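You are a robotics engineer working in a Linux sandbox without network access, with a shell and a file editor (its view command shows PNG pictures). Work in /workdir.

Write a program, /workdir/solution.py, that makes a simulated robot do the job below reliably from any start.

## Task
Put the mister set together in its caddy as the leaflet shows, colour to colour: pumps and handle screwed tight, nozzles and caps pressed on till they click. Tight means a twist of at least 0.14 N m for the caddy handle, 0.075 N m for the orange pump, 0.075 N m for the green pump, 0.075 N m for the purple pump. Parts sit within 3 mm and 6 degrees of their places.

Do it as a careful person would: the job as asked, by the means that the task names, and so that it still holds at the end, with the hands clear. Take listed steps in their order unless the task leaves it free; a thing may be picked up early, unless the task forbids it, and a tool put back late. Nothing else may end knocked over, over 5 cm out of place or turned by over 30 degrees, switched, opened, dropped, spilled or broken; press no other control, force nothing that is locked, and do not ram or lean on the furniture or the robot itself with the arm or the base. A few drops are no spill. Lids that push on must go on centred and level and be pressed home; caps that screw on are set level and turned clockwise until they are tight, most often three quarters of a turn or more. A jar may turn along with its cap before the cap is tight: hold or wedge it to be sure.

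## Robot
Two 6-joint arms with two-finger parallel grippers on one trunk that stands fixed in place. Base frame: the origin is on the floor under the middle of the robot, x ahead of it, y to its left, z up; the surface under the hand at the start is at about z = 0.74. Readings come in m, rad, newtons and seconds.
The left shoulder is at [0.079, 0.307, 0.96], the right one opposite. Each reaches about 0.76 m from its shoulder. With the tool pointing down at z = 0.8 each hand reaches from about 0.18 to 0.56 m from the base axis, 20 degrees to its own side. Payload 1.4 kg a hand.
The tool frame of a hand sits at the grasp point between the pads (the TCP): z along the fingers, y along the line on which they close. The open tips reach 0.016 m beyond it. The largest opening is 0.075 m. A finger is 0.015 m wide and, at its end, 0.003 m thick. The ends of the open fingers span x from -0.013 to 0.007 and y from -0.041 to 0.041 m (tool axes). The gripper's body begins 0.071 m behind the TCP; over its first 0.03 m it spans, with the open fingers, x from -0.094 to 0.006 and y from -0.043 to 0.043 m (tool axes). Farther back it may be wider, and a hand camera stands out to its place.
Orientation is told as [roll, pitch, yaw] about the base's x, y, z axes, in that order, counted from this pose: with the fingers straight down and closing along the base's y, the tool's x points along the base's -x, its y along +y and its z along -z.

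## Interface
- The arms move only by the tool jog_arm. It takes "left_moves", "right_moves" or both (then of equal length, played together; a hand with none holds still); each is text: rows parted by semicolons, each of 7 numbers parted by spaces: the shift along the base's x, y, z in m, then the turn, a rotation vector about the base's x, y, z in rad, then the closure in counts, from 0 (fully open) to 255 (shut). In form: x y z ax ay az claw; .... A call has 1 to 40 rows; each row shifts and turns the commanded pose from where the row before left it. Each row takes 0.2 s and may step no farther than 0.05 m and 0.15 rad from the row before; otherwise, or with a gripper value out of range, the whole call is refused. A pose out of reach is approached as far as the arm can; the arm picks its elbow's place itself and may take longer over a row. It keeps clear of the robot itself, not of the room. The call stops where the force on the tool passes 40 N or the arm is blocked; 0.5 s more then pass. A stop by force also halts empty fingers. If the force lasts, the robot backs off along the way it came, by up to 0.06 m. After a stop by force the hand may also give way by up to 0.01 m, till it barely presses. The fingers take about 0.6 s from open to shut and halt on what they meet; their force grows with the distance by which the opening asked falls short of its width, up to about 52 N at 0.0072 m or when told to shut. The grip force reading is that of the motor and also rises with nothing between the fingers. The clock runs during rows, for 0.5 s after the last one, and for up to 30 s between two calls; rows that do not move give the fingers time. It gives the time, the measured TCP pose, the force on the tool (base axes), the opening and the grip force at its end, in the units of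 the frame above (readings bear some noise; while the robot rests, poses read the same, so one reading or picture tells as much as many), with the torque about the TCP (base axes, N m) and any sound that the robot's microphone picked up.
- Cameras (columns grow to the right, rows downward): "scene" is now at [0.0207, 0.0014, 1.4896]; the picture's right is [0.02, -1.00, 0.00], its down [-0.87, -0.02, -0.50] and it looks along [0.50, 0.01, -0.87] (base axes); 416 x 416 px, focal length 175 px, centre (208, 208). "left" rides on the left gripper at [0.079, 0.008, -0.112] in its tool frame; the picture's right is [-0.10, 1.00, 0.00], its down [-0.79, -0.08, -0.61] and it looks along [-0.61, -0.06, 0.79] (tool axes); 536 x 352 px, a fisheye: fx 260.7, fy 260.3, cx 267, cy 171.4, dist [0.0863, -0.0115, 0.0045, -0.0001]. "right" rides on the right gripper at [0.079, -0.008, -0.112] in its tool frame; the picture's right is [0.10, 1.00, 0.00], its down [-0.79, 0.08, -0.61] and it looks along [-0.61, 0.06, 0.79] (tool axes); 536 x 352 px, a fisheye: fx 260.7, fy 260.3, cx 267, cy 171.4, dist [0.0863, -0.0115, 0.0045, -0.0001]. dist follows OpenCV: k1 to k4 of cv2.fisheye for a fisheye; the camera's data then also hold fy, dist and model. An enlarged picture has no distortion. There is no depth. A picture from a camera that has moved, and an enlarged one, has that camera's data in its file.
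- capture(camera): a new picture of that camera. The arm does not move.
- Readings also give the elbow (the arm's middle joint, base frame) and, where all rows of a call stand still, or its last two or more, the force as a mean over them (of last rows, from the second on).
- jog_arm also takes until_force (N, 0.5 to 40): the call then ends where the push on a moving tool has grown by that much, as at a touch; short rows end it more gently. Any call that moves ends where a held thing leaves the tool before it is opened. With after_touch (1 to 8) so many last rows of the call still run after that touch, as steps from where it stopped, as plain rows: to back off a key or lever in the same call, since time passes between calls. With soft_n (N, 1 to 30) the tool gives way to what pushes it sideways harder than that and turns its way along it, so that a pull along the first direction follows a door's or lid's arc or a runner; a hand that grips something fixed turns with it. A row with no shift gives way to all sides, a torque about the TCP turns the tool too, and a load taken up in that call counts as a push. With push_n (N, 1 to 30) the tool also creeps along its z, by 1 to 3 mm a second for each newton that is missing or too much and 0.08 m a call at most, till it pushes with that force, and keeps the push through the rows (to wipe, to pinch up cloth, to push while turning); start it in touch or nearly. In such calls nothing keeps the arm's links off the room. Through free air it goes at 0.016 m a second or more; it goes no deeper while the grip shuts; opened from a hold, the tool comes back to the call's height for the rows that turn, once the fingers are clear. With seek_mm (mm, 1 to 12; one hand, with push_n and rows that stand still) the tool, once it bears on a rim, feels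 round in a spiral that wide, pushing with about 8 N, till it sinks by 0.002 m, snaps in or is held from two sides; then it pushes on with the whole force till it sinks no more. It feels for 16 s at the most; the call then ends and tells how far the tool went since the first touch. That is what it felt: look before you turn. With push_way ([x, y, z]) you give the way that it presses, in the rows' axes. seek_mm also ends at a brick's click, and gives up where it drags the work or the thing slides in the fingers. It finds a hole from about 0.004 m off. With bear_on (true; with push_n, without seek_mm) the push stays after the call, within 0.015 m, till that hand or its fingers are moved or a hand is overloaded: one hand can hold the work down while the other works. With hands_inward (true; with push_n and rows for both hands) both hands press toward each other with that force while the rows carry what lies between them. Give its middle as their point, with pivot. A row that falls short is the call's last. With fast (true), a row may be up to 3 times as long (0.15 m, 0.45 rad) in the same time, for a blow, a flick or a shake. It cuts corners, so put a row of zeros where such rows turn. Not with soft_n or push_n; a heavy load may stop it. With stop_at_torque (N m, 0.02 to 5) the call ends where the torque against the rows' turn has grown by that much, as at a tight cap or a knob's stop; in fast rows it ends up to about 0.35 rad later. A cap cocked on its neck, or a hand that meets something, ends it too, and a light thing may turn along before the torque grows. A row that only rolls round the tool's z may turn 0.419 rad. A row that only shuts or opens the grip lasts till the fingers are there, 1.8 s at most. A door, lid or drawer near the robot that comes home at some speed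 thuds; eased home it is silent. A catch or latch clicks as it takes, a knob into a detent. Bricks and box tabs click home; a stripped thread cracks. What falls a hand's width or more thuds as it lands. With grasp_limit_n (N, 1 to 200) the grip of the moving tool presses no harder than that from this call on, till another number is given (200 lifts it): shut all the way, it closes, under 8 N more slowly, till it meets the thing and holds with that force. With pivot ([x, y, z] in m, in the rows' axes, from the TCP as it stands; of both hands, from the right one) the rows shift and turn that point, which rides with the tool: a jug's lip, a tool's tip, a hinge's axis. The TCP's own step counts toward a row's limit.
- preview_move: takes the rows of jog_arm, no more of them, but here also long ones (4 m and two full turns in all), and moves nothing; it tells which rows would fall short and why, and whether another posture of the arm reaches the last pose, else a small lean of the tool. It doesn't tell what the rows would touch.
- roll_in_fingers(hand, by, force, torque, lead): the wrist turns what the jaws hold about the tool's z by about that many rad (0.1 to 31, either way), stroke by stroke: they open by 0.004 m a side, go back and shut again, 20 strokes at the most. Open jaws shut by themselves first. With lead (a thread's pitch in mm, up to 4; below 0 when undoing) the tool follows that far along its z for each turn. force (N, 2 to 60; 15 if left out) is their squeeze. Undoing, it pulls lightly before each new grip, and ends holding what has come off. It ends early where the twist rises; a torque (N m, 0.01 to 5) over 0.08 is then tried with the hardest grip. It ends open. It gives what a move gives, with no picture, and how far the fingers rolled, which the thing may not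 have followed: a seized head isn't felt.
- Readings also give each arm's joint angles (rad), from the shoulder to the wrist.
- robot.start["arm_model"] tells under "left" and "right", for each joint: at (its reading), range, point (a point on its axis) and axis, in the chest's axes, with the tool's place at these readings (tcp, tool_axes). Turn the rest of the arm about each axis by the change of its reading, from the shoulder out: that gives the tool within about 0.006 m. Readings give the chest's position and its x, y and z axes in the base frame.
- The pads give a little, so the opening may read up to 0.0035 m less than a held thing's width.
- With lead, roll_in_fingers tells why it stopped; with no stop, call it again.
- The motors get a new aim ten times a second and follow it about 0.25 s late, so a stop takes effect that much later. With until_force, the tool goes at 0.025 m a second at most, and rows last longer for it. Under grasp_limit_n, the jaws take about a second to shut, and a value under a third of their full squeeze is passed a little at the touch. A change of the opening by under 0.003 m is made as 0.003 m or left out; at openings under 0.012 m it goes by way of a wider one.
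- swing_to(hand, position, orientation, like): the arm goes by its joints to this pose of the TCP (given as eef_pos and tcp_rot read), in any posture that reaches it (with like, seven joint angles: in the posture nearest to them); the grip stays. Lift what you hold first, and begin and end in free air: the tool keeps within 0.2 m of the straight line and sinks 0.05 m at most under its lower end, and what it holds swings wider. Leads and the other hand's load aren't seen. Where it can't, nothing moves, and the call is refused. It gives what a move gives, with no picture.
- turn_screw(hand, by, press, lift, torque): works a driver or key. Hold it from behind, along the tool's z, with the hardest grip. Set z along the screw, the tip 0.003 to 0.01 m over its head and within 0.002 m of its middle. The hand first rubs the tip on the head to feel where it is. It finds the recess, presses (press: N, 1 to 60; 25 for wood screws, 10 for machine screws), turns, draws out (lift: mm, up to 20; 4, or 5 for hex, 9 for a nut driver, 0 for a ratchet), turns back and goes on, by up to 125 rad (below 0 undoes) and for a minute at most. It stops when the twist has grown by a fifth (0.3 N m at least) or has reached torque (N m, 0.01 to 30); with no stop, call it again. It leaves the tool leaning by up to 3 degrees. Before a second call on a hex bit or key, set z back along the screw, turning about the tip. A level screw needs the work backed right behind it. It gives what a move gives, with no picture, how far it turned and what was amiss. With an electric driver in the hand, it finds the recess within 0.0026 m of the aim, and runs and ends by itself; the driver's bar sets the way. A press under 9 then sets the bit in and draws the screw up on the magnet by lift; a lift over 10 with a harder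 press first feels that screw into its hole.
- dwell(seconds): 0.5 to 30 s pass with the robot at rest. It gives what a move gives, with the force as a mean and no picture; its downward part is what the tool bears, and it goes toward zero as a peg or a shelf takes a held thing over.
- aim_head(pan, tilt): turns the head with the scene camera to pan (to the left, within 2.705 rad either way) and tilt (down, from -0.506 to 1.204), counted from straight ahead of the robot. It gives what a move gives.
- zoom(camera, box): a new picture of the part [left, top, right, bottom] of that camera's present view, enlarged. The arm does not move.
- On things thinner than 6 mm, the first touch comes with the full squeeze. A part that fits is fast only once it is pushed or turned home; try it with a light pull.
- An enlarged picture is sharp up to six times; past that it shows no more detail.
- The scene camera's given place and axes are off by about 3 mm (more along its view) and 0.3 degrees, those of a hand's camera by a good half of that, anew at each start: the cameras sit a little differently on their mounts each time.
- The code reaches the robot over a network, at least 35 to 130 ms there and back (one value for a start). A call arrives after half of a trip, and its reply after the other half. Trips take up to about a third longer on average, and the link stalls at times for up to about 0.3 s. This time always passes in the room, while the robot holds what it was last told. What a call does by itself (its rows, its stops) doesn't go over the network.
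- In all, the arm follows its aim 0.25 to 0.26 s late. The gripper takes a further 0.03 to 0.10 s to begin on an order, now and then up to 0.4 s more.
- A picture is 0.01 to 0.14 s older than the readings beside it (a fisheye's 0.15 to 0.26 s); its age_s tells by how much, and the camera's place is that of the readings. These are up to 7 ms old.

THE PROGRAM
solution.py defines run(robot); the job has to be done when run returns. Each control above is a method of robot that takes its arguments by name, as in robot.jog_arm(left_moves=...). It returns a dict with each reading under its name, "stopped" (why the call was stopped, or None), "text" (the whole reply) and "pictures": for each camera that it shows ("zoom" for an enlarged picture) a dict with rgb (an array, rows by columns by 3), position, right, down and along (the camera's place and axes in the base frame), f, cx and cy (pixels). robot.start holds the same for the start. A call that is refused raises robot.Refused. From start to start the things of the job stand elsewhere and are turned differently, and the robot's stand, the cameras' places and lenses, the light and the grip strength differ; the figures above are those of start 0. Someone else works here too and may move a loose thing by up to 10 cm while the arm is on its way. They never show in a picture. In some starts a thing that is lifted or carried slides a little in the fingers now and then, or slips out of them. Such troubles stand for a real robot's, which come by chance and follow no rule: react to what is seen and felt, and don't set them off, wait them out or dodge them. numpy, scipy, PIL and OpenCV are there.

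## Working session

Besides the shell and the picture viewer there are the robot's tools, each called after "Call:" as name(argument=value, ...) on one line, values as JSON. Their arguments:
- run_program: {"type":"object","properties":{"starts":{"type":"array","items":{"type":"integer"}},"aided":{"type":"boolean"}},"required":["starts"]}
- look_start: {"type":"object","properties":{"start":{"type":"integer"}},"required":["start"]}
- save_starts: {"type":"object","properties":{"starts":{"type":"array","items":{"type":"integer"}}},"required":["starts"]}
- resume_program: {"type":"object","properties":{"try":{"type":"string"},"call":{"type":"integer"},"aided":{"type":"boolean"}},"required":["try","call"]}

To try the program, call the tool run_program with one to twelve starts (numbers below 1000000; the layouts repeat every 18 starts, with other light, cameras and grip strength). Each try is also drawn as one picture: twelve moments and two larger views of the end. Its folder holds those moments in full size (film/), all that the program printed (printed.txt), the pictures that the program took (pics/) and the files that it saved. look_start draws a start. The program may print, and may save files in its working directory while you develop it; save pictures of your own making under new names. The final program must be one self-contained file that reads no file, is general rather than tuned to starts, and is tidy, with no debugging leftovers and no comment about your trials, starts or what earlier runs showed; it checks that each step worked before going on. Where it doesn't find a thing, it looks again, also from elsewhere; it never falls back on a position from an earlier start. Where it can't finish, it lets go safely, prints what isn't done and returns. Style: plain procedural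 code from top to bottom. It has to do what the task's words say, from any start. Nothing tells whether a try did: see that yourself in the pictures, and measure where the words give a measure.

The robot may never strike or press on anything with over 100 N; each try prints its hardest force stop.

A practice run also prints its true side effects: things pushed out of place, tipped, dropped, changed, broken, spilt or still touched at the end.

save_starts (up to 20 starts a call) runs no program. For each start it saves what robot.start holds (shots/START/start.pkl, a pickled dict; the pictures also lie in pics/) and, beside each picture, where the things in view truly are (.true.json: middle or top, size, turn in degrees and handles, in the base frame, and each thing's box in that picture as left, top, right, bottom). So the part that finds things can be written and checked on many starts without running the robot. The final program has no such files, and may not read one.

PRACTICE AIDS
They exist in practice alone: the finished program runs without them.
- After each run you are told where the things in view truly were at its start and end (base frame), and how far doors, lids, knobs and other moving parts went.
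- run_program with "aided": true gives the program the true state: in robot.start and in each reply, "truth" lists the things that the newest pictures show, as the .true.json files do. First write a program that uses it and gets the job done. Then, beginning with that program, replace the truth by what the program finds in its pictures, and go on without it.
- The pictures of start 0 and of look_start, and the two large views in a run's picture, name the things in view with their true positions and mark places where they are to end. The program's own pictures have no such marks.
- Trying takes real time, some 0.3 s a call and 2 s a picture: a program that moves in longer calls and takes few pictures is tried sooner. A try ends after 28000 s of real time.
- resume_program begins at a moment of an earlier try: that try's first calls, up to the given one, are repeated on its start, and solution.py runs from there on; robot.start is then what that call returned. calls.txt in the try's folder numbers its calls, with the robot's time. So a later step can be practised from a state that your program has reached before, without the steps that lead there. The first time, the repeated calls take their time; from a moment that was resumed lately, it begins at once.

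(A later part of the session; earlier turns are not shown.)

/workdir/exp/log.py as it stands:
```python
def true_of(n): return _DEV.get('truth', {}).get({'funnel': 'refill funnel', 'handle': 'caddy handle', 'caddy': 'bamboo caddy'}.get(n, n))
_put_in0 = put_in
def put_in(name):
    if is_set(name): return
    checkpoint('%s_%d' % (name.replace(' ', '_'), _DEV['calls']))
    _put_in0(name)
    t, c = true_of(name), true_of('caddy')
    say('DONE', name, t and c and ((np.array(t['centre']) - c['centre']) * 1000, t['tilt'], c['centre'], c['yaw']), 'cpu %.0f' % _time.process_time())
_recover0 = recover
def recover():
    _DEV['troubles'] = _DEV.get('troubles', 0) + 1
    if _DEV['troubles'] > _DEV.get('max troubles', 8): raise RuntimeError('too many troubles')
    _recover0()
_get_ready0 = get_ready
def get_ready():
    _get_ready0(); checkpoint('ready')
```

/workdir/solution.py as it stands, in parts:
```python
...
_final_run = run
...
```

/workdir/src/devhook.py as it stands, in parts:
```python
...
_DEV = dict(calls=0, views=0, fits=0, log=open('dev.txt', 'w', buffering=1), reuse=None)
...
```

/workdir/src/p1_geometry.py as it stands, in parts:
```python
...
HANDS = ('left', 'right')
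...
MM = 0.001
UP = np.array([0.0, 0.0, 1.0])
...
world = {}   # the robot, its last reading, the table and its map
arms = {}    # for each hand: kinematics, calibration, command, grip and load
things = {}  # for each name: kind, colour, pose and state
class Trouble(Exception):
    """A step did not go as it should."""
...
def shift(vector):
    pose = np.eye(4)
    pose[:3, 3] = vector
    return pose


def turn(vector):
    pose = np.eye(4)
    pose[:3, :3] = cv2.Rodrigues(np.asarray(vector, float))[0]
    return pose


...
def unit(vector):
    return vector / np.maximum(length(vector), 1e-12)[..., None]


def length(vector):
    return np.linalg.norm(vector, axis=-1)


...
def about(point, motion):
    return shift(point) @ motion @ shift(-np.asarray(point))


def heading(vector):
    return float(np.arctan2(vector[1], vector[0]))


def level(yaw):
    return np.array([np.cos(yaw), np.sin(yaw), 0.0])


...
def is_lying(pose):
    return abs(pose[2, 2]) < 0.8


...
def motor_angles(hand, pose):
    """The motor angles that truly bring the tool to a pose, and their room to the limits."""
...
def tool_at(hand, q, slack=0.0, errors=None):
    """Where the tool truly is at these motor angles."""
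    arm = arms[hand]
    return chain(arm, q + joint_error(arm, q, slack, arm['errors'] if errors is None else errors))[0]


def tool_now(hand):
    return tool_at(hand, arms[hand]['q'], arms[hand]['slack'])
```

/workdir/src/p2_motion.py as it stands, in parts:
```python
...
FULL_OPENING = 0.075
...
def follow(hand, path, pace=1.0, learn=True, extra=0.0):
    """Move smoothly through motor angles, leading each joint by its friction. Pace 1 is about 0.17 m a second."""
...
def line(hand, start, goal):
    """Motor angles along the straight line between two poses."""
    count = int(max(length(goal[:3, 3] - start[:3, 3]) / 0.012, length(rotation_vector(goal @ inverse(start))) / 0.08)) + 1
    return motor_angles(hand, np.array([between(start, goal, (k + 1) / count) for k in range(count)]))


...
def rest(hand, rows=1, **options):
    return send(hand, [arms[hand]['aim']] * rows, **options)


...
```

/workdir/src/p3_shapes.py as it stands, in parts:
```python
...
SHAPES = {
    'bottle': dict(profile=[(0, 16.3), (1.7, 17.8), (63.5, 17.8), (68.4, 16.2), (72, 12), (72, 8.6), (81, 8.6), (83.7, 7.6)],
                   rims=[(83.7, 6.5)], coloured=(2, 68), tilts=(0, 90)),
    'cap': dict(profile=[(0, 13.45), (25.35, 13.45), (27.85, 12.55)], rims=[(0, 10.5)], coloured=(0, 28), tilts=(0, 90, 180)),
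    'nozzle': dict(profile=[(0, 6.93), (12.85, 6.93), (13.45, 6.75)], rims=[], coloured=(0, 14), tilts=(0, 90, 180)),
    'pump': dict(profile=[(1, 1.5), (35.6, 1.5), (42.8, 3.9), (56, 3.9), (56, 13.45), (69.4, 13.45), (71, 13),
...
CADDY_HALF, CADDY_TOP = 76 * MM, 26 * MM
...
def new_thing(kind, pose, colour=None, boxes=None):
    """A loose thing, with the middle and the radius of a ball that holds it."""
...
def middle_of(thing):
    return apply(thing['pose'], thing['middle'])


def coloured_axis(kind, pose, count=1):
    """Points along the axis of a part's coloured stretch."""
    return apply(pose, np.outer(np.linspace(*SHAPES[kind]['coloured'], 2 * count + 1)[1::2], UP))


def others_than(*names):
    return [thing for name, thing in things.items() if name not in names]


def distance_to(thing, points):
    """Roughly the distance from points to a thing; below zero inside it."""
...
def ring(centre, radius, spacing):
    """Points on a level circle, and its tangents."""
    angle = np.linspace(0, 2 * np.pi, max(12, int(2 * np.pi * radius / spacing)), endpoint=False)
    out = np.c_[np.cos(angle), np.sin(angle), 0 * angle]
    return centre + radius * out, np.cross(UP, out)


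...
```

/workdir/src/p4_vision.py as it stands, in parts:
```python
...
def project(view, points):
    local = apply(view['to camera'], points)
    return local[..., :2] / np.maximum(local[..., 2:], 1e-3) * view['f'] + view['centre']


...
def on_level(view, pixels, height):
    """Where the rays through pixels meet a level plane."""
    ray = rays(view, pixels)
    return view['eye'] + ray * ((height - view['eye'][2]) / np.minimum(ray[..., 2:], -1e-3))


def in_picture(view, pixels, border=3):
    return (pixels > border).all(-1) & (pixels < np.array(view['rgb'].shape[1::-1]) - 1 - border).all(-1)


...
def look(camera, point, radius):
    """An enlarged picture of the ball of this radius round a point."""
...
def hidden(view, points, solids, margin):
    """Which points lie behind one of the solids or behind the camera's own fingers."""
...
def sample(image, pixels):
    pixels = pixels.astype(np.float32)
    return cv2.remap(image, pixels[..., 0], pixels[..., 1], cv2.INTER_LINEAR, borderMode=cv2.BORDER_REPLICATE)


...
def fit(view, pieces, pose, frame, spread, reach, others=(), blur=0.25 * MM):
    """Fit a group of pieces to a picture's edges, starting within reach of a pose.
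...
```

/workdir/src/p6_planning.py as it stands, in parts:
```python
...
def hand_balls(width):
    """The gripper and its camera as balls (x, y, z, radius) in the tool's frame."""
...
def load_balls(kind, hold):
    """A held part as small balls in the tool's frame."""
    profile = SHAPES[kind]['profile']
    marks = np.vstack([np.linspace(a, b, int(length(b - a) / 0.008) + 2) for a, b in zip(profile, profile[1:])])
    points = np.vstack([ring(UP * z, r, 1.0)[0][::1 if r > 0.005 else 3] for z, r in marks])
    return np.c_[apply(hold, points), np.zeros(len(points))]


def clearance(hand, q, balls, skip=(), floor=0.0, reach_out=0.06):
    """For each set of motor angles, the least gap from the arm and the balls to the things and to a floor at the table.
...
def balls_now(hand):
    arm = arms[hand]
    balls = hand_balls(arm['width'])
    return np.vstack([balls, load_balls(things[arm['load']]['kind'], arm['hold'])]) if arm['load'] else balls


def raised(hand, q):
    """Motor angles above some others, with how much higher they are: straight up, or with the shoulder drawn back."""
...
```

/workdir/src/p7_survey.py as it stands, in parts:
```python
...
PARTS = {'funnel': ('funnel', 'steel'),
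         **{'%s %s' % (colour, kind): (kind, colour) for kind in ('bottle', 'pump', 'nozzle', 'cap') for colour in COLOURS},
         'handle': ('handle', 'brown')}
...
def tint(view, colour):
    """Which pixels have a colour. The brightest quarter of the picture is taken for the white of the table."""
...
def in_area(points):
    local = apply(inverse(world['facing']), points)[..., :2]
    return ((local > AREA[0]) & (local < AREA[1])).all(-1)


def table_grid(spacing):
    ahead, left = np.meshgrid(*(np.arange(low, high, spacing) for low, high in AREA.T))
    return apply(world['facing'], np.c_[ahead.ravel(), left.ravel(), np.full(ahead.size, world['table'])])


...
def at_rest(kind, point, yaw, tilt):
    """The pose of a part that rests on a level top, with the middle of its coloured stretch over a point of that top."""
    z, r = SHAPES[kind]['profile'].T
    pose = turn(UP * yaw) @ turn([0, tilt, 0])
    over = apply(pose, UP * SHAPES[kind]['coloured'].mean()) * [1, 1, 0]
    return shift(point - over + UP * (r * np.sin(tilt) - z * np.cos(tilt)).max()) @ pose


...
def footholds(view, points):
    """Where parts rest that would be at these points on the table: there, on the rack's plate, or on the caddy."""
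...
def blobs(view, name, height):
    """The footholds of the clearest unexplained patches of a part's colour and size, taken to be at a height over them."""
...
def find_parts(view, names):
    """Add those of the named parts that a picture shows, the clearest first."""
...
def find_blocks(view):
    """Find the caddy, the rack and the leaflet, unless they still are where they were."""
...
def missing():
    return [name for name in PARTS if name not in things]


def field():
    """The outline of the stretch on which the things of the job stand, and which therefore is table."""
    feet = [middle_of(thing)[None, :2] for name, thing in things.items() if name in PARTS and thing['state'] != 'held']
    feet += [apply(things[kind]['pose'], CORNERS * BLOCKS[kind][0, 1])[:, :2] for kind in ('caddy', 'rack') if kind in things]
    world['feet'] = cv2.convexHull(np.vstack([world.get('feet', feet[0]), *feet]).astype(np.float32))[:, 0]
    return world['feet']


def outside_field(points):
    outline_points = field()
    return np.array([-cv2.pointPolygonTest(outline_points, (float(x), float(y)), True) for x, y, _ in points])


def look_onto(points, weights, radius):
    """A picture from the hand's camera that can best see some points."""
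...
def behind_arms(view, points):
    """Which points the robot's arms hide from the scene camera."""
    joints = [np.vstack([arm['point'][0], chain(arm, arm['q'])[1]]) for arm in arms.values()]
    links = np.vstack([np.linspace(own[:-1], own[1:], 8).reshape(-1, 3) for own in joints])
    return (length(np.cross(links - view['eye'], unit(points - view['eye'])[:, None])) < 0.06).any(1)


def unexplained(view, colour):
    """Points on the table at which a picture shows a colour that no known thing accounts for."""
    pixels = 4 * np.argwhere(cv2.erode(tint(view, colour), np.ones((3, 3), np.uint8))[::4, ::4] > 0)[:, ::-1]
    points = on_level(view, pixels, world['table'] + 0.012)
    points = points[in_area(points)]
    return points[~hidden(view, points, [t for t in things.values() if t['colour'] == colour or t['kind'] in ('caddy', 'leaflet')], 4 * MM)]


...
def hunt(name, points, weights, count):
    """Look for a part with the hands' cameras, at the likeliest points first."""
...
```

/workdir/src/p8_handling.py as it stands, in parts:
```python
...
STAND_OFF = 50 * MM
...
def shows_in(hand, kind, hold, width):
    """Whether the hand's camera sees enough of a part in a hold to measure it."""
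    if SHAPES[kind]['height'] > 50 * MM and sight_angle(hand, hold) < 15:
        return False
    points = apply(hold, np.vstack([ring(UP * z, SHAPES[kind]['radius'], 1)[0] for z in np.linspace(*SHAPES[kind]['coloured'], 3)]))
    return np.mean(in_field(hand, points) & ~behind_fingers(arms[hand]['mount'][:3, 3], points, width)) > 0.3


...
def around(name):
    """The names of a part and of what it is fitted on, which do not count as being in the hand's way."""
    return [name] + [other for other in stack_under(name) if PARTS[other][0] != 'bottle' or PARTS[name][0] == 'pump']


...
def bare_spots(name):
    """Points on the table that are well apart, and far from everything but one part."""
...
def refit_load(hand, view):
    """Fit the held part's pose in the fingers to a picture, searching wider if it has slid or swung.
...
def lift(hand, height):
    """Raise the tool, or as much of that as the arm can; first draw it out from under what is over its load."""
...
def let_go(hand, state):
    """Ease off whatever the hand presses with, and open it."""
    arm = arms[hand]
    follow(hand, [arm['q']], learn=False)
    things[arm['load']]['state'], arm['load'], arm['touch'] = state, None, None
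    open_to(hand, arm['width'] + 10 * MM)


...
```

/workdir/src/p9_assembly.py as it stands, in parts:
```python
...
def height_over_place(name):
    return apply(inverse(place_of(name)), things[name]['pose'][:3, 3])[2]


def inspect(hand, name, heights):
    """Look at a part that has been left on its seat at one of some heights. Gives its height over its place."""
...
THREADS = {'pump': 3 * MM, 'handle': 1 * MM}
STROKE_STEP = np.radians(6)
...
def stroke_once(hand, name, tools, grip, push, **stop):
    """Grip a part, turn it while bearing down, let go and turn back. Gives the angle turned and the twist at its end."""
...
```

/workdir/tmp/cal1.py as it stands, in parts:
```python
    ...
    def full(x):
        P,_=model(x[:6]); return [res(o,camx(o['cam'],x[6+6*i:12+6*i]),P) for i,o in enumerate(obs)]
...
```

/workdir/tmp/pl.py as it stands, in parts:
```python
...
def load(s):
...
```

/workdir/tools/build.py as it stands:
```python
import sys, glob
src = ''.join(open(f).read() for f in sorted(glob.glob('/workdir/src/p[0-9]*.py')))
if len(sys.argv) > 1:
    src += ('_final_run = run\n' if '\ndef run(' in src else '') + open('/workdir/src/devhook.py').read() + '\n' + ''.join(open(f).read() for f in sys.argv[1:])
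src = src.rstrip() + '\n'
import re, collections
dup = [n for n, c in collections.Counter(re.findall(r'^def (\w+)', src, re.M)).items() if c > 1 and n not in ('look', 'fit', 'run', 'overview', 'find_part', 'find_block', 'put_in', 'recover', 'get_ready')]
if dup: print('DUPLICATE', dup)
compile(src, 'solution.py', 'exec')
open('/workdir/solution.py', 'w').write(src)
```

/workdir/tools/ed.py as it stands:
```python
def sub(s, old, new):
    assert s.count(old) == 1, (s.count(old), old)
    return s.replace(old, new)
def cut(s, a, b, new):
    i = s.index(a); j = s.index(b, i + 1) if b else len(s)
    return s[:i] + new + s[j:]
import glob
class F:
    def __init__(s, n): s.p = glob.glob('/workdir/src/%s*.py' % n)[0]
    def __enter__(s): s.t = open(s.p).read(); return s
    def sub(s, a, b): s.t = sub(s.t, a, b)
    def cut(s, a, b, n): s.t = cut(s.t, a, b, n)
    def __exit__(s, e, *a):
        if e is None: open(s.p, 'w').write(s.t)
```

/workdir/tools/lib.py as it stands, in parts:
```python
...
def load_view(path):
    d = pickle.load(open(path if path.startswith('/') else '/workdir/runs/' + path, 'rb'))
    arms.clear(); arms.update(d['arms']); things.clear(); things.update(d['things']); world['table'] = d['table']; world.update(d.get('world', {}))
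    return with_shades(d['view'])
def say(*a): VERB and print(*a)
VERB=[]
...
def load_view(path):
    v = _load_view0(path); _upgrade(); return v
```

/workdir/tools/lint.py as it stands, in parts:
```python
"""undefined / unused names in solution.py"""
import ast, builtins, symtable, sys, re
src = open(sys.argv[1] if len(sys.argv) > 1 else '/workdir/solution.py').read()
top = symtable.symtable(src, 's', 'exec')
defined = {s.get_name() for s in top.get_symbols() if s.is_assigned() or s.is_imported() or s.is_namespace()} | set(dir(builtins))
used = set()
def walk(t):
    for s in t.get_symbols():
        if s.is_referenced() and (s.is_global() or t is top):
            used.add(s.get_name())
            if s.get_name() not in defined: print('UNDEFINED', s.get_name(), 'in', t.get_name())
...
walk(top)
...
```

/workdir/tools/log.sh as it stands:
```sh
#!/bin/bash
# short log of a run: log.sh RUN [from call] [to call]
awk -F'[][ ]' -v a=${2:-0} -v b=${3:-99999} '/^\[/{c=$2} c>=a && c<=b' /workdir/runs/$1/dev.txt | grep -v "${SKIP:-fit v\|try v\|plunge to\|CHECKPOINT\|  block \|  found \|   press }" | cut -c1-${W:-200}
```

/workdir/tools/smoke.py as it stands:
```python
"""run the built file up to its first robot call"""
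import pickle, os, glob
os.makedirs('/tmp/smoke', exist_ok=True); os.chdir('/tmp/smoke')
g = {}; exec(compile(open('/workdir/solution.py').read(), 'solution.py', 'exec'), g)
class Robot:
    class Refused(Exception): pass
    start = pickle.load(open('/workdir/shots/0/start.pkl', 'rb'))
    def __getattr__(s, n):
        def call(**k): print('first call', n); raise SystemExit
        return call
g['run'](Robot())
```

```bash
cd /workdir && cat > tmp/ed3.py <<'EOF'
import sys; sys.path.insert(0,'/workdir/tools')
from ed import F
with F('p4') as f:
    f.cut("def with_shades(view):", "def look(", '''def with_shades(view):
    """Add a smoothed picture, its logarithmic hue and brightness, whose steps count alike in light and shade, and its white.

    The brightest quarter is taken for the white of the table, unless it is unlike that of the camera's first picture.
    """
    view['smooth'] = cv2.GaussianBlur(view['rgb'].astype(np.float32), (0, 0), 0.9)
    shades = np.log(view['smooth'] + 12)
    grey = shades.mean(2, keepdims=True)
    view['shades'], view['blurred'] = np.dstack([2.5 * (shades - grey), grey]), {}
    some = view['smooth'][::4, ::4].reshape(-1, 3)
    white = np.log(np.median(some[some.sum(1) >= np.percentile(some.sum(1), 75)], axis=0) + 4)
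    first = world['whites'].setdefault(view['camera'], white)
    view['white'] = white if np.ptp(white - first) < 0.05 and np.mean(white - first) > -0.25 else first
    return view


''')
    f.sub("""    spacing = 6 * length(pose[:3, 3] - view['eye']) / view['f']
    points, tangents = [], []
""", """    own = [new_thing(kind, pose @ inner) for kind, inner in pieces]
    spacing = min(6 * length(pose[:3, 3] - view['eye']) / view['f'], own[0]['extent'] / 4)
    points, tangents = [], []
""")
    f.sub("""    own = [new_thing(kind, pose @ inner) for kind, inner in pieces]
    keep[keep] = ~hidden(view, placed[keep], own""", """    keep[keep] = ~hidden(view, placed[keep], own""")
with F('p5') as f:
    f.sub("""'table': 0.74, 'upset': False,
                  'facing':""", """'table': 0.74, 'whites': {},
                  'fallen': set(), 'facing':""")
with F('p7') as f:
    f.cut("def tint(view, colour):", "        warm, yellow =", '''def tint(view, colour):
    """Which pixels have a colour."""
    if 'tints' not in view:
        shades = np.log(view['smooth'] + 4) - view['white']
''')
    f.sub("""        view['tints']['steel'] *= chroma < 0.25
""", """        view['tints']['steel'] *= chroma < 0.25
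        view['tints']['white'] = ((chroma < 0.08) & (bright > -0.33)).astype(np.uint8)
""")
    f.sub('''def colour_marks(kind):''', '''def outside(outline_points, points):
    """How far points lie outside an outline, seen from above; below zero inside it."""
    return np.array([-cv2.pointPolygonTest(outline_points, (float(x), float(y)), True) for x, y, _ in points])


def find_table(view):
    """The outline of the table's top: the largest white stretch in a picture."""
    mask = cv2.morphologyEx(tint(view, 'white'), cv2.MORPH_OPEN, np.ones((9, 9), np.uint8))
    border = max(cv2.findContours(mask, cv2.RETR_EXTERNAL, cv2.CHAIN_APPROX_NONE)[0], key=cv2.contourArea)[::5, 0]
    points = on_level(view, border, world['table'])
    return cv2.convexHull(points[~behind_arms(view, points), :2].astype(np.float32))


def colour_marks(kind):''')
    f.cut("def fit_resting(", "def footholds(", '''def colour_share(view, name, pose):
    """How well a picture shows a part's colour where it would be at a pose, and not beside it."""
    kind, colour = PARTS[name]
    axis, radius = coloured_axis(kind, pose, 7), SHAPES[kind]['radius']
    coloured = 0.0
    for part in (0.6, 0.9):
        inner = (axis[1:-1, None] + ring(0, part * radius, 1)[0] @ pose[:3, :3].T).reshape(-1, 3)
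        inner = inner[in_picture(view, project(view, inner)) & ~hidden(view, inner, others_than(name), MM)]
        if len(inner) >= 10:
            tinted = sample(tint(view, colour), project(view, inner)[None]).mean()
            coloured = max(coloured, min(1.0, tinted / 0.6) * min(1.0, 0.7 + len(inner) / 150))
    across = unit(np.cross(pose[:3, 2], view['eye'] - axis[3])) * (radius + 4 * MM)
    spills = sample(tint(view, colour), project(view, axis + np.array([across, -across])[:, None])).mean() * (kind != 'funnel')
    return coloured * (1 - 0.5 * spills)


def fit_resting(view, name, pose, reach, doubt, known=False):
    """Fit a resting part to a picture, within reach of a pose that is off by about doubt.

    Gives how well its lines and its colour show, and its pose. Clear lines alone will do for a part known to be there.
    """
    kind = PARTS[name][0]
    frame = shift(coloured_axis(kind, pose)[0]) @ turn(UP * heading(pose[:, 2]))
    spread = [doubt, doubt] + ([1.3 * MM, 0, 0.03, 30 * doubt] if is_lying(pose) else [1 * MM, 0.003, 0.003, 0])
    pose, share, _ = fit(view, [(kind, np.eye(4))], pose, frame, spread, reach, others_than(name))
    return share * max(colour_share(view, name, pose), 0.9 * known * share ** 2), pose


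def forget(name):
    """Take a part off the map that is not where it was, and may have fallen."""
    del things[name]
    world['fallen'].add(name)


''')
    f.sub("def footholds(view, points):", "def footholds(view, points, fallen):")
    f.sub("[:1 + world['upset']]:\n        if kind in things:", "[:1 + fallen]:\n        if kind in things:")
    f.cut("    feet = footholds(view, on_level(", "\n\ndef guesses", """    pixels, fallen = 2 * np.c_[columns, rows][np.argsort(-strength[rows, columns])] + 0.5, name in world['fallen']
    feet = footholds(view, on_level(view, pixels, world['table'] + height), fallen)
    feet = feet[in_area(feet) & (outside(world['top'], feet) < 0.01)]
    return feet[~hidden(view, feet + UP * height, others_than(name), 0.0)][:5 + 3 * fallen]
""")
    f.sub("as it usually rests and, once something has gone wrong, as it may have fallen.", "as it usually rests and, once it has gone missing, as it may have fallen.")
    f.sub("[:None if world['upset'] else 1 - bool(poses)]", "[:None if name in world['fallen'] else 1 - bool(poses)]")
    f.sub("""            if score > best[0] and all(distance_to(other, coloured_axis(kind, pose, 3)).min() > 2 * MM for other in others_than(name)):
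""", """            axis = coloured_axis(kind, pose, 3)
            if distance_to(things['caddy'], axis[1] - UP * CADDY_TOP) < 0:
                score *= 0.8  # the caddy's rings have the parts' colours
            if score > best[0] and all(distance_to(other, axis).min() > 4 * MM for other in others_than(name)):
""")
    f.sub("score, pose = fit_resting(view, name, thing['pose'], 6 * MM, 2.5 * MM)", "score, pose = fit_resting(view, name, thing['pose'], 6 * MM, 2.5 * MM, True)")
    f.sub("""        del things[name]
        raise Trouble('the %s is not where it was' % name)""", """        forget(name)
        raise Trouble('the %s is not where it was' % name)""")
    f.sub("""            if score < 0.55 and not thing.get('out of sight'):
                del things[name]""", """            if score < 0.55 and not thing.get('out of sight'):
                forget(name)""")
    f.cut("def outside_field(points):", "def look_onto(", "")
    f.cut("    weights = np.exp(-np.maximum(outside_field(points)", "\n\ndef hunt(", """    traces, patches = unexplained(view, colour), blobs(view, name, height) + UP * height
    traces = traces[outside(field(), traces) < 0.03]
    traces = traces[::len(traces) // 200 + 1]
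    weights = np.r_[np.ones(len(points)), np.full(len(traces), min(5.0, 60 / (len(traces) + 1))), np.full(len(patches), 25.0)]
    points = np.vstack([points, traces, patches])
    return points, weights * np.exp(-np.maximum(outside(field(), points), 0) / 0.08)
""")
    f.sub("""    points = table_grid(0.012)
    points[:, 2] = coloured_axis(kind, at_rest(kind, points[0], 0, SHAPES[kind]['tilts'][0]))[0, 2]
""", """    height = coloured_axis(kind, at_rest(kind, np.zeros(3), 0, SHAPES[kind]['tilts'][0]))[0, 2]
    points = table_grid(0.012) + UP * height
    points = points[outside(world['top'], points) < 0]
""")
    f.sub("""    find_blocks(view)
    drop_the_gone""", """    world['top'] = find_table(view)
    find_blocks(view)
    drop_the_gone""")
with F('p8') as f:
    f.sub("    spots = spots[outside_field(spots) < -0.01]\n", "    spots = spots[(outside(field(), spots) < -0.01) & (outside(world['top'], spots) < -0.055)]\n")
    f.sub("""    poses = [at_rest(kind, spot, yaw, tilt) for spot in bare_spots(name) for tilt in SHAPES[kind]['tilts'][:1 + world['upset']]
""", """    tilts = SHAPES[kind]['tilts'][:1 + (name in world['fallen'])]
    poses = [at_rest(kind, spot, yaw, tilt) for spot in bare_spots(name) for tilt in tilts
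""")
    f.sub("        world['upset'] = True\n", "        world['fallen'].add(name)\n")
    f.sub("""                    if cost < least:
""", """                    if cost < least and can_come_out(name, option):
""")
    f.sub('''def plan_pick(name):''', '''def headroom(name, pose):
    """The least gap that a part keeps from other things as it rises from a pose."""
    points = load_balls(things[name]['kind'], pose)[:, :3] + np.arange(0.01, 0.08, 0.01)[:, None, None] * UP
    return min(distance_to(other, points).min() for other in others_than(*around(name)))


def way_out(hand, tool, width, name, hold, height):
    """The clearest way to raise a part by a height, or by as much as the arm can, if need be from under something.

    Gives the gap that the way keeps, and its motor angles.
    """
    balls = np.vstack([hand_balls(width), load_balls(things[name]['kind'], hold)])
    asides = [about(tool[:3, 3], turn(UP * yaw)) for yaw in (-0.4, 0.4, -0.8, 0.8)]
    asides += [shift(level(yaw) * out) for out in (0.025, 0.05, 0.075) for yaw in np.arange(0, 6.28, 0.524)]
    ways = [[shift(unit(UP - back * tool[:3, 2]) * height * share)] for share in (1, 0.6) for back in (0, 0.6, 3)]
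    ways += [[shift(UP * 8 * MM), aside, shift(UP * height * share)] for aside in asides for share in (1, 0.3)]
    best = (-np.inf, None)
    for moves in ways:
        bonus = (1 - len(moves)) * 0.5 * MM
        if best[0] < 3 * MM + bonus:
            corners = list(itertools.accumulate(moves, lambda pose, move: move @ pose, initial=tool))
            path, room = (np.concatenate(column) for column in zip(*(line(hand, a, b) for a, b in zip(corners, corners[1:]))))
            gap = min(clearance(hand, path, balls, around(name), -10 * MM)[1:].min(), headroom(name, corners[-1] @ hold), 3 * MM)
            best = max(best, (gap + min(room.min(), 0) + bonus, path), key=lambda way: way[0])
    return best


def can_come_out(name, option):
    return (headroom(name, things[name]['pose']) > 0
            or way_out(option['hand'], option['tool'], option['span'], name, option['hold'], 40 * MM)[0] > -1 * MM)


def plan_pick(name):''')
    f.cut("def lift(hand, height):", "def let_go(", '''def lift(hand, height):
    arm = arms[hand]
    follow(hand, way_out(hand, tool_now(hand), arm['width'], arm['load'], arm['hold'], height)[1], 0.4)
    rest(hand)


''')
    f.cut("    thing, tool = things[arm['load']], tool_now(hand)\n    if not shows_in", "    pieces, roll =", """    thing, tool, others = things[arm['load']], tool_now(hand), others_than(*around(arm['load']))
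    if out_of_sight(view, thing, others) or not shows_in(hand, thing['kind'], arm['hold'], arm['width']):
        return True
""")
    f.sub("roll, arm['swing'], roll], 3 * MM)", "roll, arm['swing'], roll], 3 * MM, others)")
    f.sub("roll, 0.15, roll], 8 * MM)", "roll, 0.15, roll], 8 * MM, others)")
    f.sub("if score > needed and wide_share > 0.6:", "if score > needed and wide_share > 0.6 and colour_share(view, arm['load'], wide) > 0.4:")
with F('p7') as f:
    f.sub('''def refit_resting(view, name):''', '''def out_of_sight(view, thing, others):
    """Whether other things hide most of a part's coloured stretch."""
    return hidden(dict(view, camera='scene'), coloured_axis(thing['kind'], thing['pose'], 5), others, 2 * MM).mean() > 0.7


def refit_resting(view, name):''')
    f.sub("    if hidden(view, coloured_axis(thing['kind'], thing['pose'], 5), others_than(name), 2 * MM).mean() > 0.7:\n        return False", "    if out_of_sight(view, thing, others_than(name)):\n        return False")
with F('p9') as f:
    f.sub("        del things[name]\n        raise Trouble('the %s is not on its seat' % name)", "        forget(name)\n        raise Trouble('the %s is not on its seat' % name)")
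    f.sub("        let_go(hand, 'loose')\n        del things[name]", "        let_go(hand, 'loose')\n        forget(name)")
    f.sub("    world['upset'] = True\n", "")
    f.sub("""    if name not in things:
        raise Trouble('the %s is not to be seen' % name)""", """    if name not in things:
        world['fallen'].add(name)
        raise Trouble('the %s is not to be seen' % name)""")
    f.cut("    height, turned, tightened = inspect(", "\n\ndef screw_handle", """    height, turned, tightened, sunk = inspect(hand, name, [height_over_place(name)]), 0.0, 0.0, 0.0
    while tightened < np.radians(240) or sunk > 0.7 * MM:
        if turned > np.radians(2200):
            raise Trouble('the %s does not run down its thread' % name)
        down = height < 2.5 * MM
        push = 24 if down else min(6 + 6 * int(turned / np.radians(400)), 24)
        angle = 0.0
        while angle < np.radians(130):
            angle += max(stroke_once(hand, name, tools, 45 if push > 10 else 25, push)[0], STROKE_STEP)
        turned += angle
        tightened += angle * (down and turned > np.radians(750))
        sunk = height - inspect(hand, name, [max(height - angle / (2 * np.pi) * THREADS['pump'], 0), height])
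        height -= sunk
    if height > 2.8 * MM:
        raise Trouble('the %s is not down on its bottle' % name)
""")
EOF
python3 tmp/ed3.py && python3 - <<'EOF'
import re
p='/workdir/tools/lib.py'; s=open(p).read()
s+='''
_with_shades0 = with_shades
def with_shades(view):
    world.setdefault('whites', {}); world.setdefault('fallen', set()); world.setdefault('top', np.float32([[.2,-.6],[.9,-.6],[.9,.7],[.2,.7]]))
    return _with_shades0(view)
_load_cp1 = load_cp
def load_cp(path):
    d = _load_cp1(path); world.setdefault('whites', {}); world.setdefault('fallen', set()); world.setdefault('top', np.float32([[.2,-.6],[.9,-.6],[.9,.7],[.2,.7]])); return d
'''
open(p,'w').write(s)
EOF
cat > tmp/e3.py <<'EOF'
# table outline + scene detection on the first overviews
import sys; sys.path.insert(0,'/workdir/tools')
from lib import *
ims=[]
for run in sys.argv[2:]:
    world.clear()
    v=load_view(run.split('runs/')[1]+'/v/001.pkl'); truth=pickle.load(open('/workdir/'+run+'/cp_end.pkl','rb'))
    world['top']=find_table(v); things.clear(); find_blocks(v)
    found=[]
    import lib
    find_parts(v, missing())
    T=pickle.load(open('/workdir/'+run+'/v/020.pkl','rb'))['truth'] if 1 else {}
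    bad=[]
    for n in PARTS:
        t=T.get({'funnel': 'refill funnel', 'handle': 'caddy handle'}.get(n,n))
        if n not in things: bad.append(n+' missing')
        elif t and length((middle_of(things[n])-t['centre'])[:2])>.018: bad.append(n+' off %.0f'%(length((middle_of(things[n])-t['centre'])[:2])*1000))
    m=-outside(world['top'],np.array([t['centre'] for n,t in T.items() if any(k in n for k in ('bottle','pump','nozzle','cap','handle','funnel'))])).max()
    print(run[-6:],'least margin %.0f'%(m*1000),bad,flush=True)
    im=v['rgb'][...,::-1].copy(); P=np.c_[world['top'][:,0],np.full(len(world['top']),world['table'])]
    cv2.polylines(im,[project(v,P).astype(np.int32)],True,(0,0,255),5)
    ims.append(cv2.resize(im,(400,200)))
while len(ims)%3: ims.append(0*ims[0])
cv2.imwrite(sys.argv[1],np.vstack([np.hstack(ims[i:i+3]) for i in range(0,len(ims),3)]))
EOF
(OMP_NUM_THREADS=1 python3 tmp/e3.py tmp/m1.png runs/045_start{90,91,92,93,94,97,101,102,95} > tmp/e1a.txt 2>&1 &  OMP_NUM_THREADS=1 python3 tmp/e3.py tmp/m2.png runs/044_start{80,85,86,87,78,82,89,88} runs/043_start63 > tmp/e1b.txt 2>&1; wait); cat tmp/e1a.txt tmp/e1b.txt; python3 -c "
import cv2,numpy as np
cv2.imwrite('tmp/m.png',np.vstack([cv2.imread('tmp/m1.png'),cv2.imread('tmp/m2.png')]))"
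```

```text
tart90 least margin 36 ['orange pump missing']
tart91 least margin 45 ['green pump off 49']
tart92 least margin -94 ['handle missing']
tart93 least margin 55 ['green pump missing']
tart94 least margin 57 []
tart97 least margin 61 []
art101 least margin 41 []
art102 least margin 44 ['purple pump missing']
tart95 least margin 25 []
tart80 least margin 76 []
tart85 least margin 37 []
tart86 least margin 37 []
tart87 least margin 43 ['orange pump missing']
tart78 least margin 61 []
tart82 least margin 43 []
tart89 least margin 79 []
tart88 least margin 55 []
tart63 least margin 45 []
```

View /workdir/tmp/m.png

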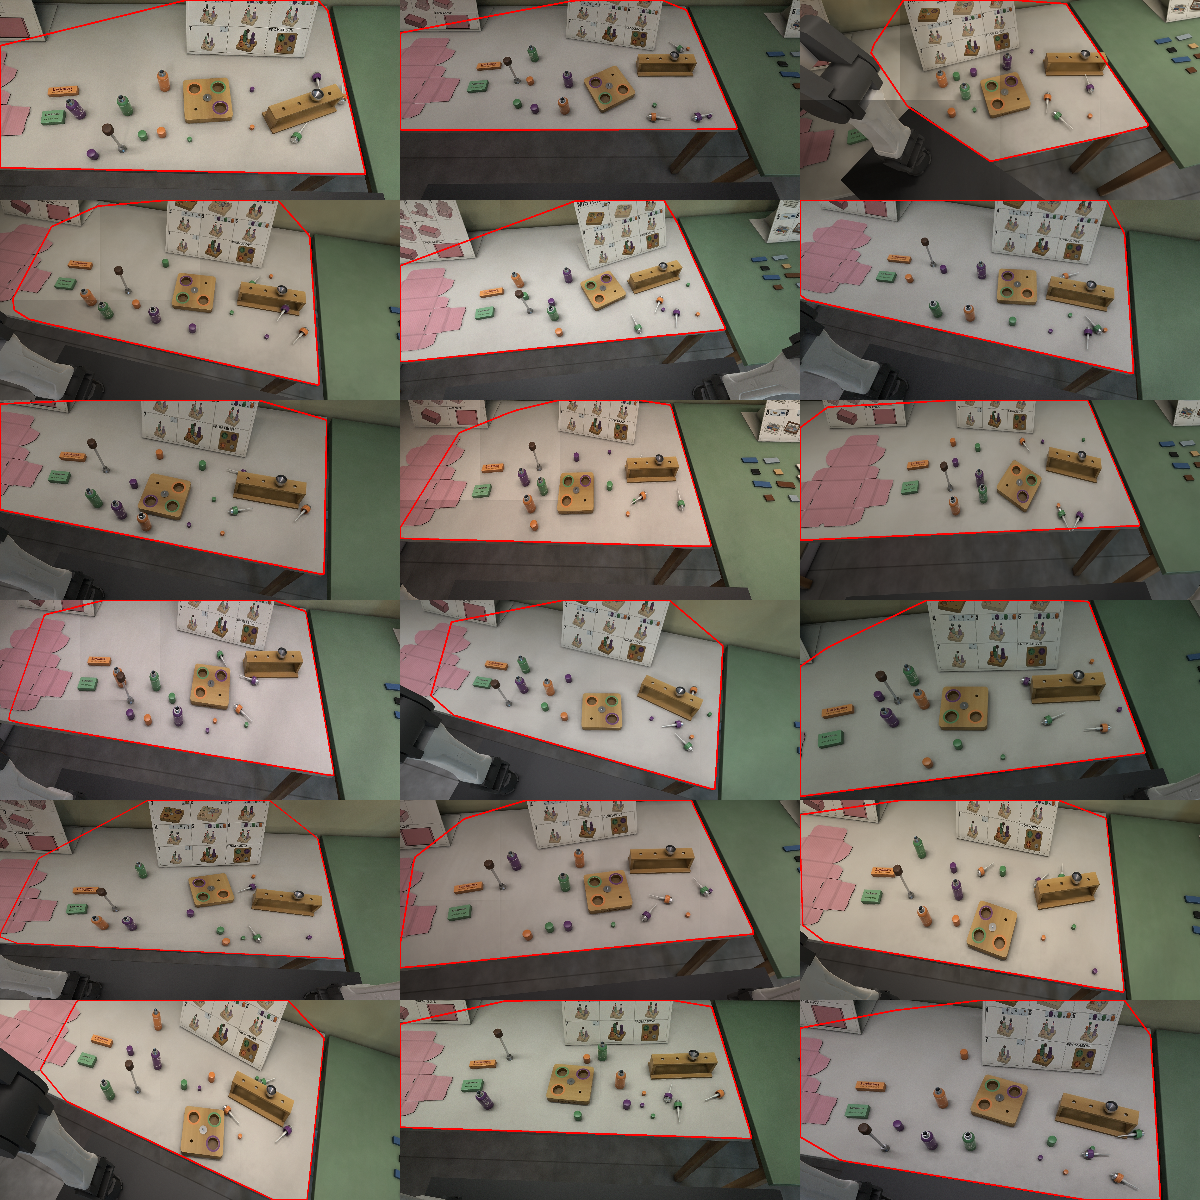

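```bash
cd /workdir && cat > tmp/ed4.py <<'EOF'
import sys; sys.path.insert(0,'/workdir/tools')
from ed import F
with F('p7') as f:
    f.sub("    feet = feet[in_area(feet) & (outside(world['top'], feet) < 0.01)]\n", "    feet = feet[in_area(feet) & (outside(world['top'], feet) < (0.01 if view['camera'] == 'scene' else 0.2))]\n")
    f.sub("""    points = points[outside(world['top'], points) < 0]
    points = points[hidden(view, points, others_than('leaflet'), -1 * MM) | behind_arms(view, points)
                    | ~in_picture(view, project(view, points))]
""", """    covered = hidden(view, points, others_than('leaflet'), -1 * MM) & (outside(world['top'], points) < 0)
    points = points[covered | behind_arms(view, points) | ~in_picture(view, project(view, points))]
""")
EOF
python3 tmp/ed4.py; cat > tmp/e4.py <<'EOF'
import sys,time; sys.path.insert(0,'/workdir/tools')
from lib import *
import lib
VERB.append(1)
load_cp('045_start102/cp_purple_pump_408.pkl')
name='purple pump'; print('headroom',headroom(name,things[name]['pose']))
t=time.time(); p=plan_pick(name); print(time.time()-t)
gap,path=way_out(p['hand'],p['tool'],p['span'],name,p['hold'],.04); print(gap)
for T in tool_at(p['hand'],path): print((T[:3,3]*1000).round(), (T@p['hold'])[:3,2])
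v=load_view('045_start102/v/073.pkl'); print(refit_load('right',v), out_of_sight(v,things[name],others_than(name)))
for n in (21,23,30):
    v=load_view('045_start101/v/%03d.pkl'%n); world['whites']={}; load_view('045_start101/v/003.pkl'); v=load_view('045_start101/v/%03d.pkl'%n)
    print(n, fit_resting(v,'funnel',things['funnel']['pose'],.006,.0025,True)[0], fit_resting(v,'funnel',things['funnel']['pose'],.006,.0025)[0])
load_cp(sorted(glob.glob('/workdir/runs/045_start94/cp_*bottle_15*.pkl'))[0].split('runs/')[1])
print(sorted(glob.glob('/workdir/runs/045_start94/cp_*bottle*.pkl')))
EOF
OMP_NUM_THREADS=1 python3 tmp/e4.py; tools/log.sh 045_start94 135 168
```

```text
headroom -0.0039061482289208214
 plan purple pump right lean 65 span 3 roll 0.00 open 13 grasp 13.0 total 29.2
5.112361192703247
0.002
[ 625. -195.  778.] [-0.89  0.46  0.01]
[ 630. -204.  778.] [-0.89  0.46  0.01]
[ 635. -212.  778.] [-0.89  0.46  0.01]
[ 640. -221.  778.] [-0.89  0.46  0.01]
[ 645. -230.  778.] [-0.89  0.46  0.01]
[ 650. -238.  778.] [-0.89  0.46  0.01]
[ 650. -238.  784.] [-0.89  0.46  0.01]
[ 650. -238.  790.] [-0.89  0.46  0.01]
True True
21 0.92168677 0.92168677
23 0.93333334 0.93333334
30 0.94011974 0.94011974
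['/workdir/runs/045_start94/cp_green_bottle_167.pkl', '/workdir/runs/045_start94/cp_orange_bottle_194.pkl', '/workdir/runs/045_start94/cp_purple_bottle_158.pkl', '/workdir/runs/045_start94/cp_purple_bottle_220.pkl']
[135 261s]   attempt funnel 1 correction 0.0 0.0
[139 269s]   attempt funnel 2 correction 0.0 0.0
[149 284s]   inspect funnel off [ 0.18 -0.06  0.5 ] tilt 0.9 share 0.60
[149 284s] DONE funnel (array([-21., -51.,  10.]), 0, [0.526, -0.06, 0.76], -67.0) cpu 34
[158 289s]  plan purple bottle left lean -50 span 36 roll 0.00 open 56 grasp 2.1 total 5.5
[159 292s] TROUBLE no clear way for the left arm ['attempt', 'put_in', 'put_in', 'pick', 'grasp', 'hover_at', 'travel']
[167 292s]  plan green bottle right lean -40 span 36 roll 0.00 open 56 grasp 1.4 total 3.4
```

```bash
cd /workdir && python3 - <<'EOF'
import sys; sys.path.insert(0,'/workdir/tools')
from ed import F
with F('p8') as f:
    f.sub("""            gap = min(clearance(hand, path, balls, around(name), -10 * MM)[1:].min(), headroom(name, corners[-1] @ hold), 3 * MM)
""", """            gap = min(clearance(hand, path, balls, around(name), -10 * MM)[1:].min(), 3 * MM,
                      headroom(name, corners[-1] @ hold) - 5 * MM)
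""")
EOF
cat > tmp/e5.py <<'EOF'
import sys,time; sys.path.insert(0,'/workdir/tools')
from lib import *
import lib
VERB.append(1)
load_cp('045_start102/cp_purple_pump_408.pkl')
name='purple pump'; p=plan_pick(name)
gap,path=way_out(p['hand'],p['tool'],p['span'],name,p['hold'],.04); print(gap, tool_at(p['hand'],path[-1])[:3,3]*1000)
load_cp('045_start94/cp_purple_bottle_158.pkl')
p=plan_pick('purple bottle'); hand=p['hand']; goal=motor_angles(hand, p['tool'] @ shift(-UP * STAND_OFF))[0]
arms[hand]['width']=.075
print('goal',goal,'start',arms[hand]['q']); B=balls_now(hand)
print('end gap',clearance(hand,goal,B))
for h,q in raised(hand,goal):
    path=np.linspace(goal,q,8); g=clearance(hand,path,B)
    who=min(things,key=lambda n: clearance(hand,path,B,[m for m in things if m!=n]).min())
    print('%.2f'%h,(tool_at(hand,q)[:3,3]*1000).round(),(g*1000).round(),who)
for n in ('handle','green bottle','orange bottle','purple bottle'): print(n,things[n]['pose'][:3,3])
EOF
OMP_NUM_THREADS=1 python3 tmp/e5.py
```

```text
 plan purple pump right lean 65 span 3 roll 0.00 open 13 grasp 13.0 total 29.2
-0.0008558652285800107 [ 649.91 -238.4   790.17]
 plan purple bottle left lean -50 span 36 roll 0.00 open 56 grasp 2.1 total 5.5
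goal [ 0.28  0.67  1.79 -0.18  1.29 -0.21] start [-1.4  -0.    1.6   1.43  1.57  0.  ]
end gap [0.01]
0.05 [564. 117. 873.] [15. 13.  9.  6.  5.  5.  5.  5.] handle
0.10 [564. 117. 923.] [15.  9.  5.  5.  7. 14. 25. 38.] handle
0.00 [564. 117. 824.] [15. 15. 15. 15. 15. 15. 15. 15.] handle
0.03 [559. 118. 852.] [15. 15. 12. 10.  8.  6.  5.  5.] handle
0.07 [549. 120. 888.] [15. 11.  7.  5.  5.  6.  8. 13.] handle
0.12 [533. 125. 929.] [15.  8.  5.  6. 11. 21. 34. 48.] handle
0.18 [507. 132. 977.] [15.  6.  6. 16. 34. 55. 60. 60.] handle
0.26 [ 461.  145. 1034.] [15.  5. 14. 41. 60. 60. 60. 60.] handle
handle [0.46 0.25 0.74]
green bottle [0.42 0.15 0.74]
orange bottle [0.6  0.3  0.74]
purple bottle [0.6  0.09 0.74]
```

```bash
cd /workdir && cat > tmp/ed5.py <<'EOF'
import sys; sys.path.insert(0,'/workdir/tools')
from ed import F
with F('p5') as f:
    f.sub("claw=0, load=None, mount=", "claw=0, load=None, goal=np.eye(4), barred=[],\n                          mount=")
with F('p6') as f:
    f.sub("""    start, balls = arms[hand]['q'], balls_now(hand)
    ends =""", """    start, balls = arms[hand]['q'], balls_now(hand)
    arms[hand]['goal'] = tool_at(hand, goal)
    ends =""")
with F('p8') as f:
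    f.sub("index, q, room, near = index[usable], q[:, usable], room.min(0)[usable], ways[1, usable]", "index, q, room, (near, far) = index[usable], q[:, usable], room.min(0)[usable], ways[1:, usable]")
    f.sub("""        cost[index] = np.where(gap > 0.5 * MM, 3 * blind + ((""", """        barred = sum(length(length((far - pose) * [0.06, 0.06, 0.06, 1])) < 0.03 for pose in arms[hand]['barred'])
        cost[index] = np.where(gap > 0.5 * MM, 3 * blind + 8 * barred + ((""")
with F('p9') as f:
    f.sub('''    """After a trouble: get the hands clear and look at the table again."""
    for hand in HANDS:
''', '''    """After a trouble: shun the poses that led to it, get the hands clear and look at the table again."""
    for hand in HANDS:
        arms[hand]['barred'].append(arms[hand]['goal'])
''')
EOF
python3 tmp/ed5.py; cat >> tools/lib.py <<'EOF'
_upgrade0 = _upgrade
def _upgrade():
    _upgrade0()
    for arm in arms.values(): arm.setdefault('barred', []); arm.setdefault('goal', np.eye(4))
EOF
cat > exp/drop.py <<'EOF'
_follow0, _travel0 = follow, travel
_DROPS = dict(kinds=['funnel', 'bottle', 'pump', 'nozzle', 'cap', 'handle'], done=[])
def travel(hand, goal, margin=0.025, pace=1.0, anyway=False):
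    global follow
    name = arms[hand]['load']
    if name and things[name]['kind'] in _DROPS['kinds'] and things[name]['kind'] not in _DROPS['done']:
        _DROPS['done'].append(things[name]['kind'])
        def dropping(hand, path, pace):
            corners = np.vstack([arms[hand]['q'], path])
            fine = np.vstack([np.linspace(a, b, 20, endpoint=False) for a, b in zip(corners, corners[1:])])
            s = np.r_[0, np.cumsum(length(np.diff(tool_at(hand, fine)[:, :3, 3], axis=0)))]
            k = max(2, int(np.searchsorted(s, s[-1] * np.random.default_rng(_DEV['calls']).uniform(.15, .6))))
            _follow0(hand, fine[1:k], pace)
            say('DROPPING', name, things[name]['pose'][:3, 3] * 1000, things[name]['pose'][:3, 2])
            arms[hand]['claw'] = int(255 * (1 - (arms[hand]['width'] + 0.006) / FULL_OPENING))
            _follow0(hand, fine[k:k + 2], pace); rest(hand, 3)
            arms[hand]['lost'] = True
            raise Trouble('test drop')
        follow = dropping
    try:
        return _travel0(hand, goal, margin, pace, anyway)
    finally:
        follow = _follow0
def experiment(robot):
    _DEV['max troubles'] = 18
    _final_run(robot)
EOF
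python3 tools/build.py exp/log.py exp/drop.py && python3 tools/lint.py | grep -v "unused local"; OMP_NUM_THREADS=1 python3 tools/smoke.py 2>&1 | tail -5; OMP_NUM_THREADS=1 python3 tmp/e5.py | head -3
```

```text
DUPLICATE ['travel']
unused globals ['restore']
longest line 224 lines 2486
first call jog_arm
 plan purple pump right lean 65 span 3 roll 0.00 open 13 grasp 13.0 total 29.2
-0.0008558652285800107 [ 649.91 -238.4   790.17]
 plan purple bottle left lean -50 span 36 roll 0.00 open 56 grasp 2.1 total 5.5
```

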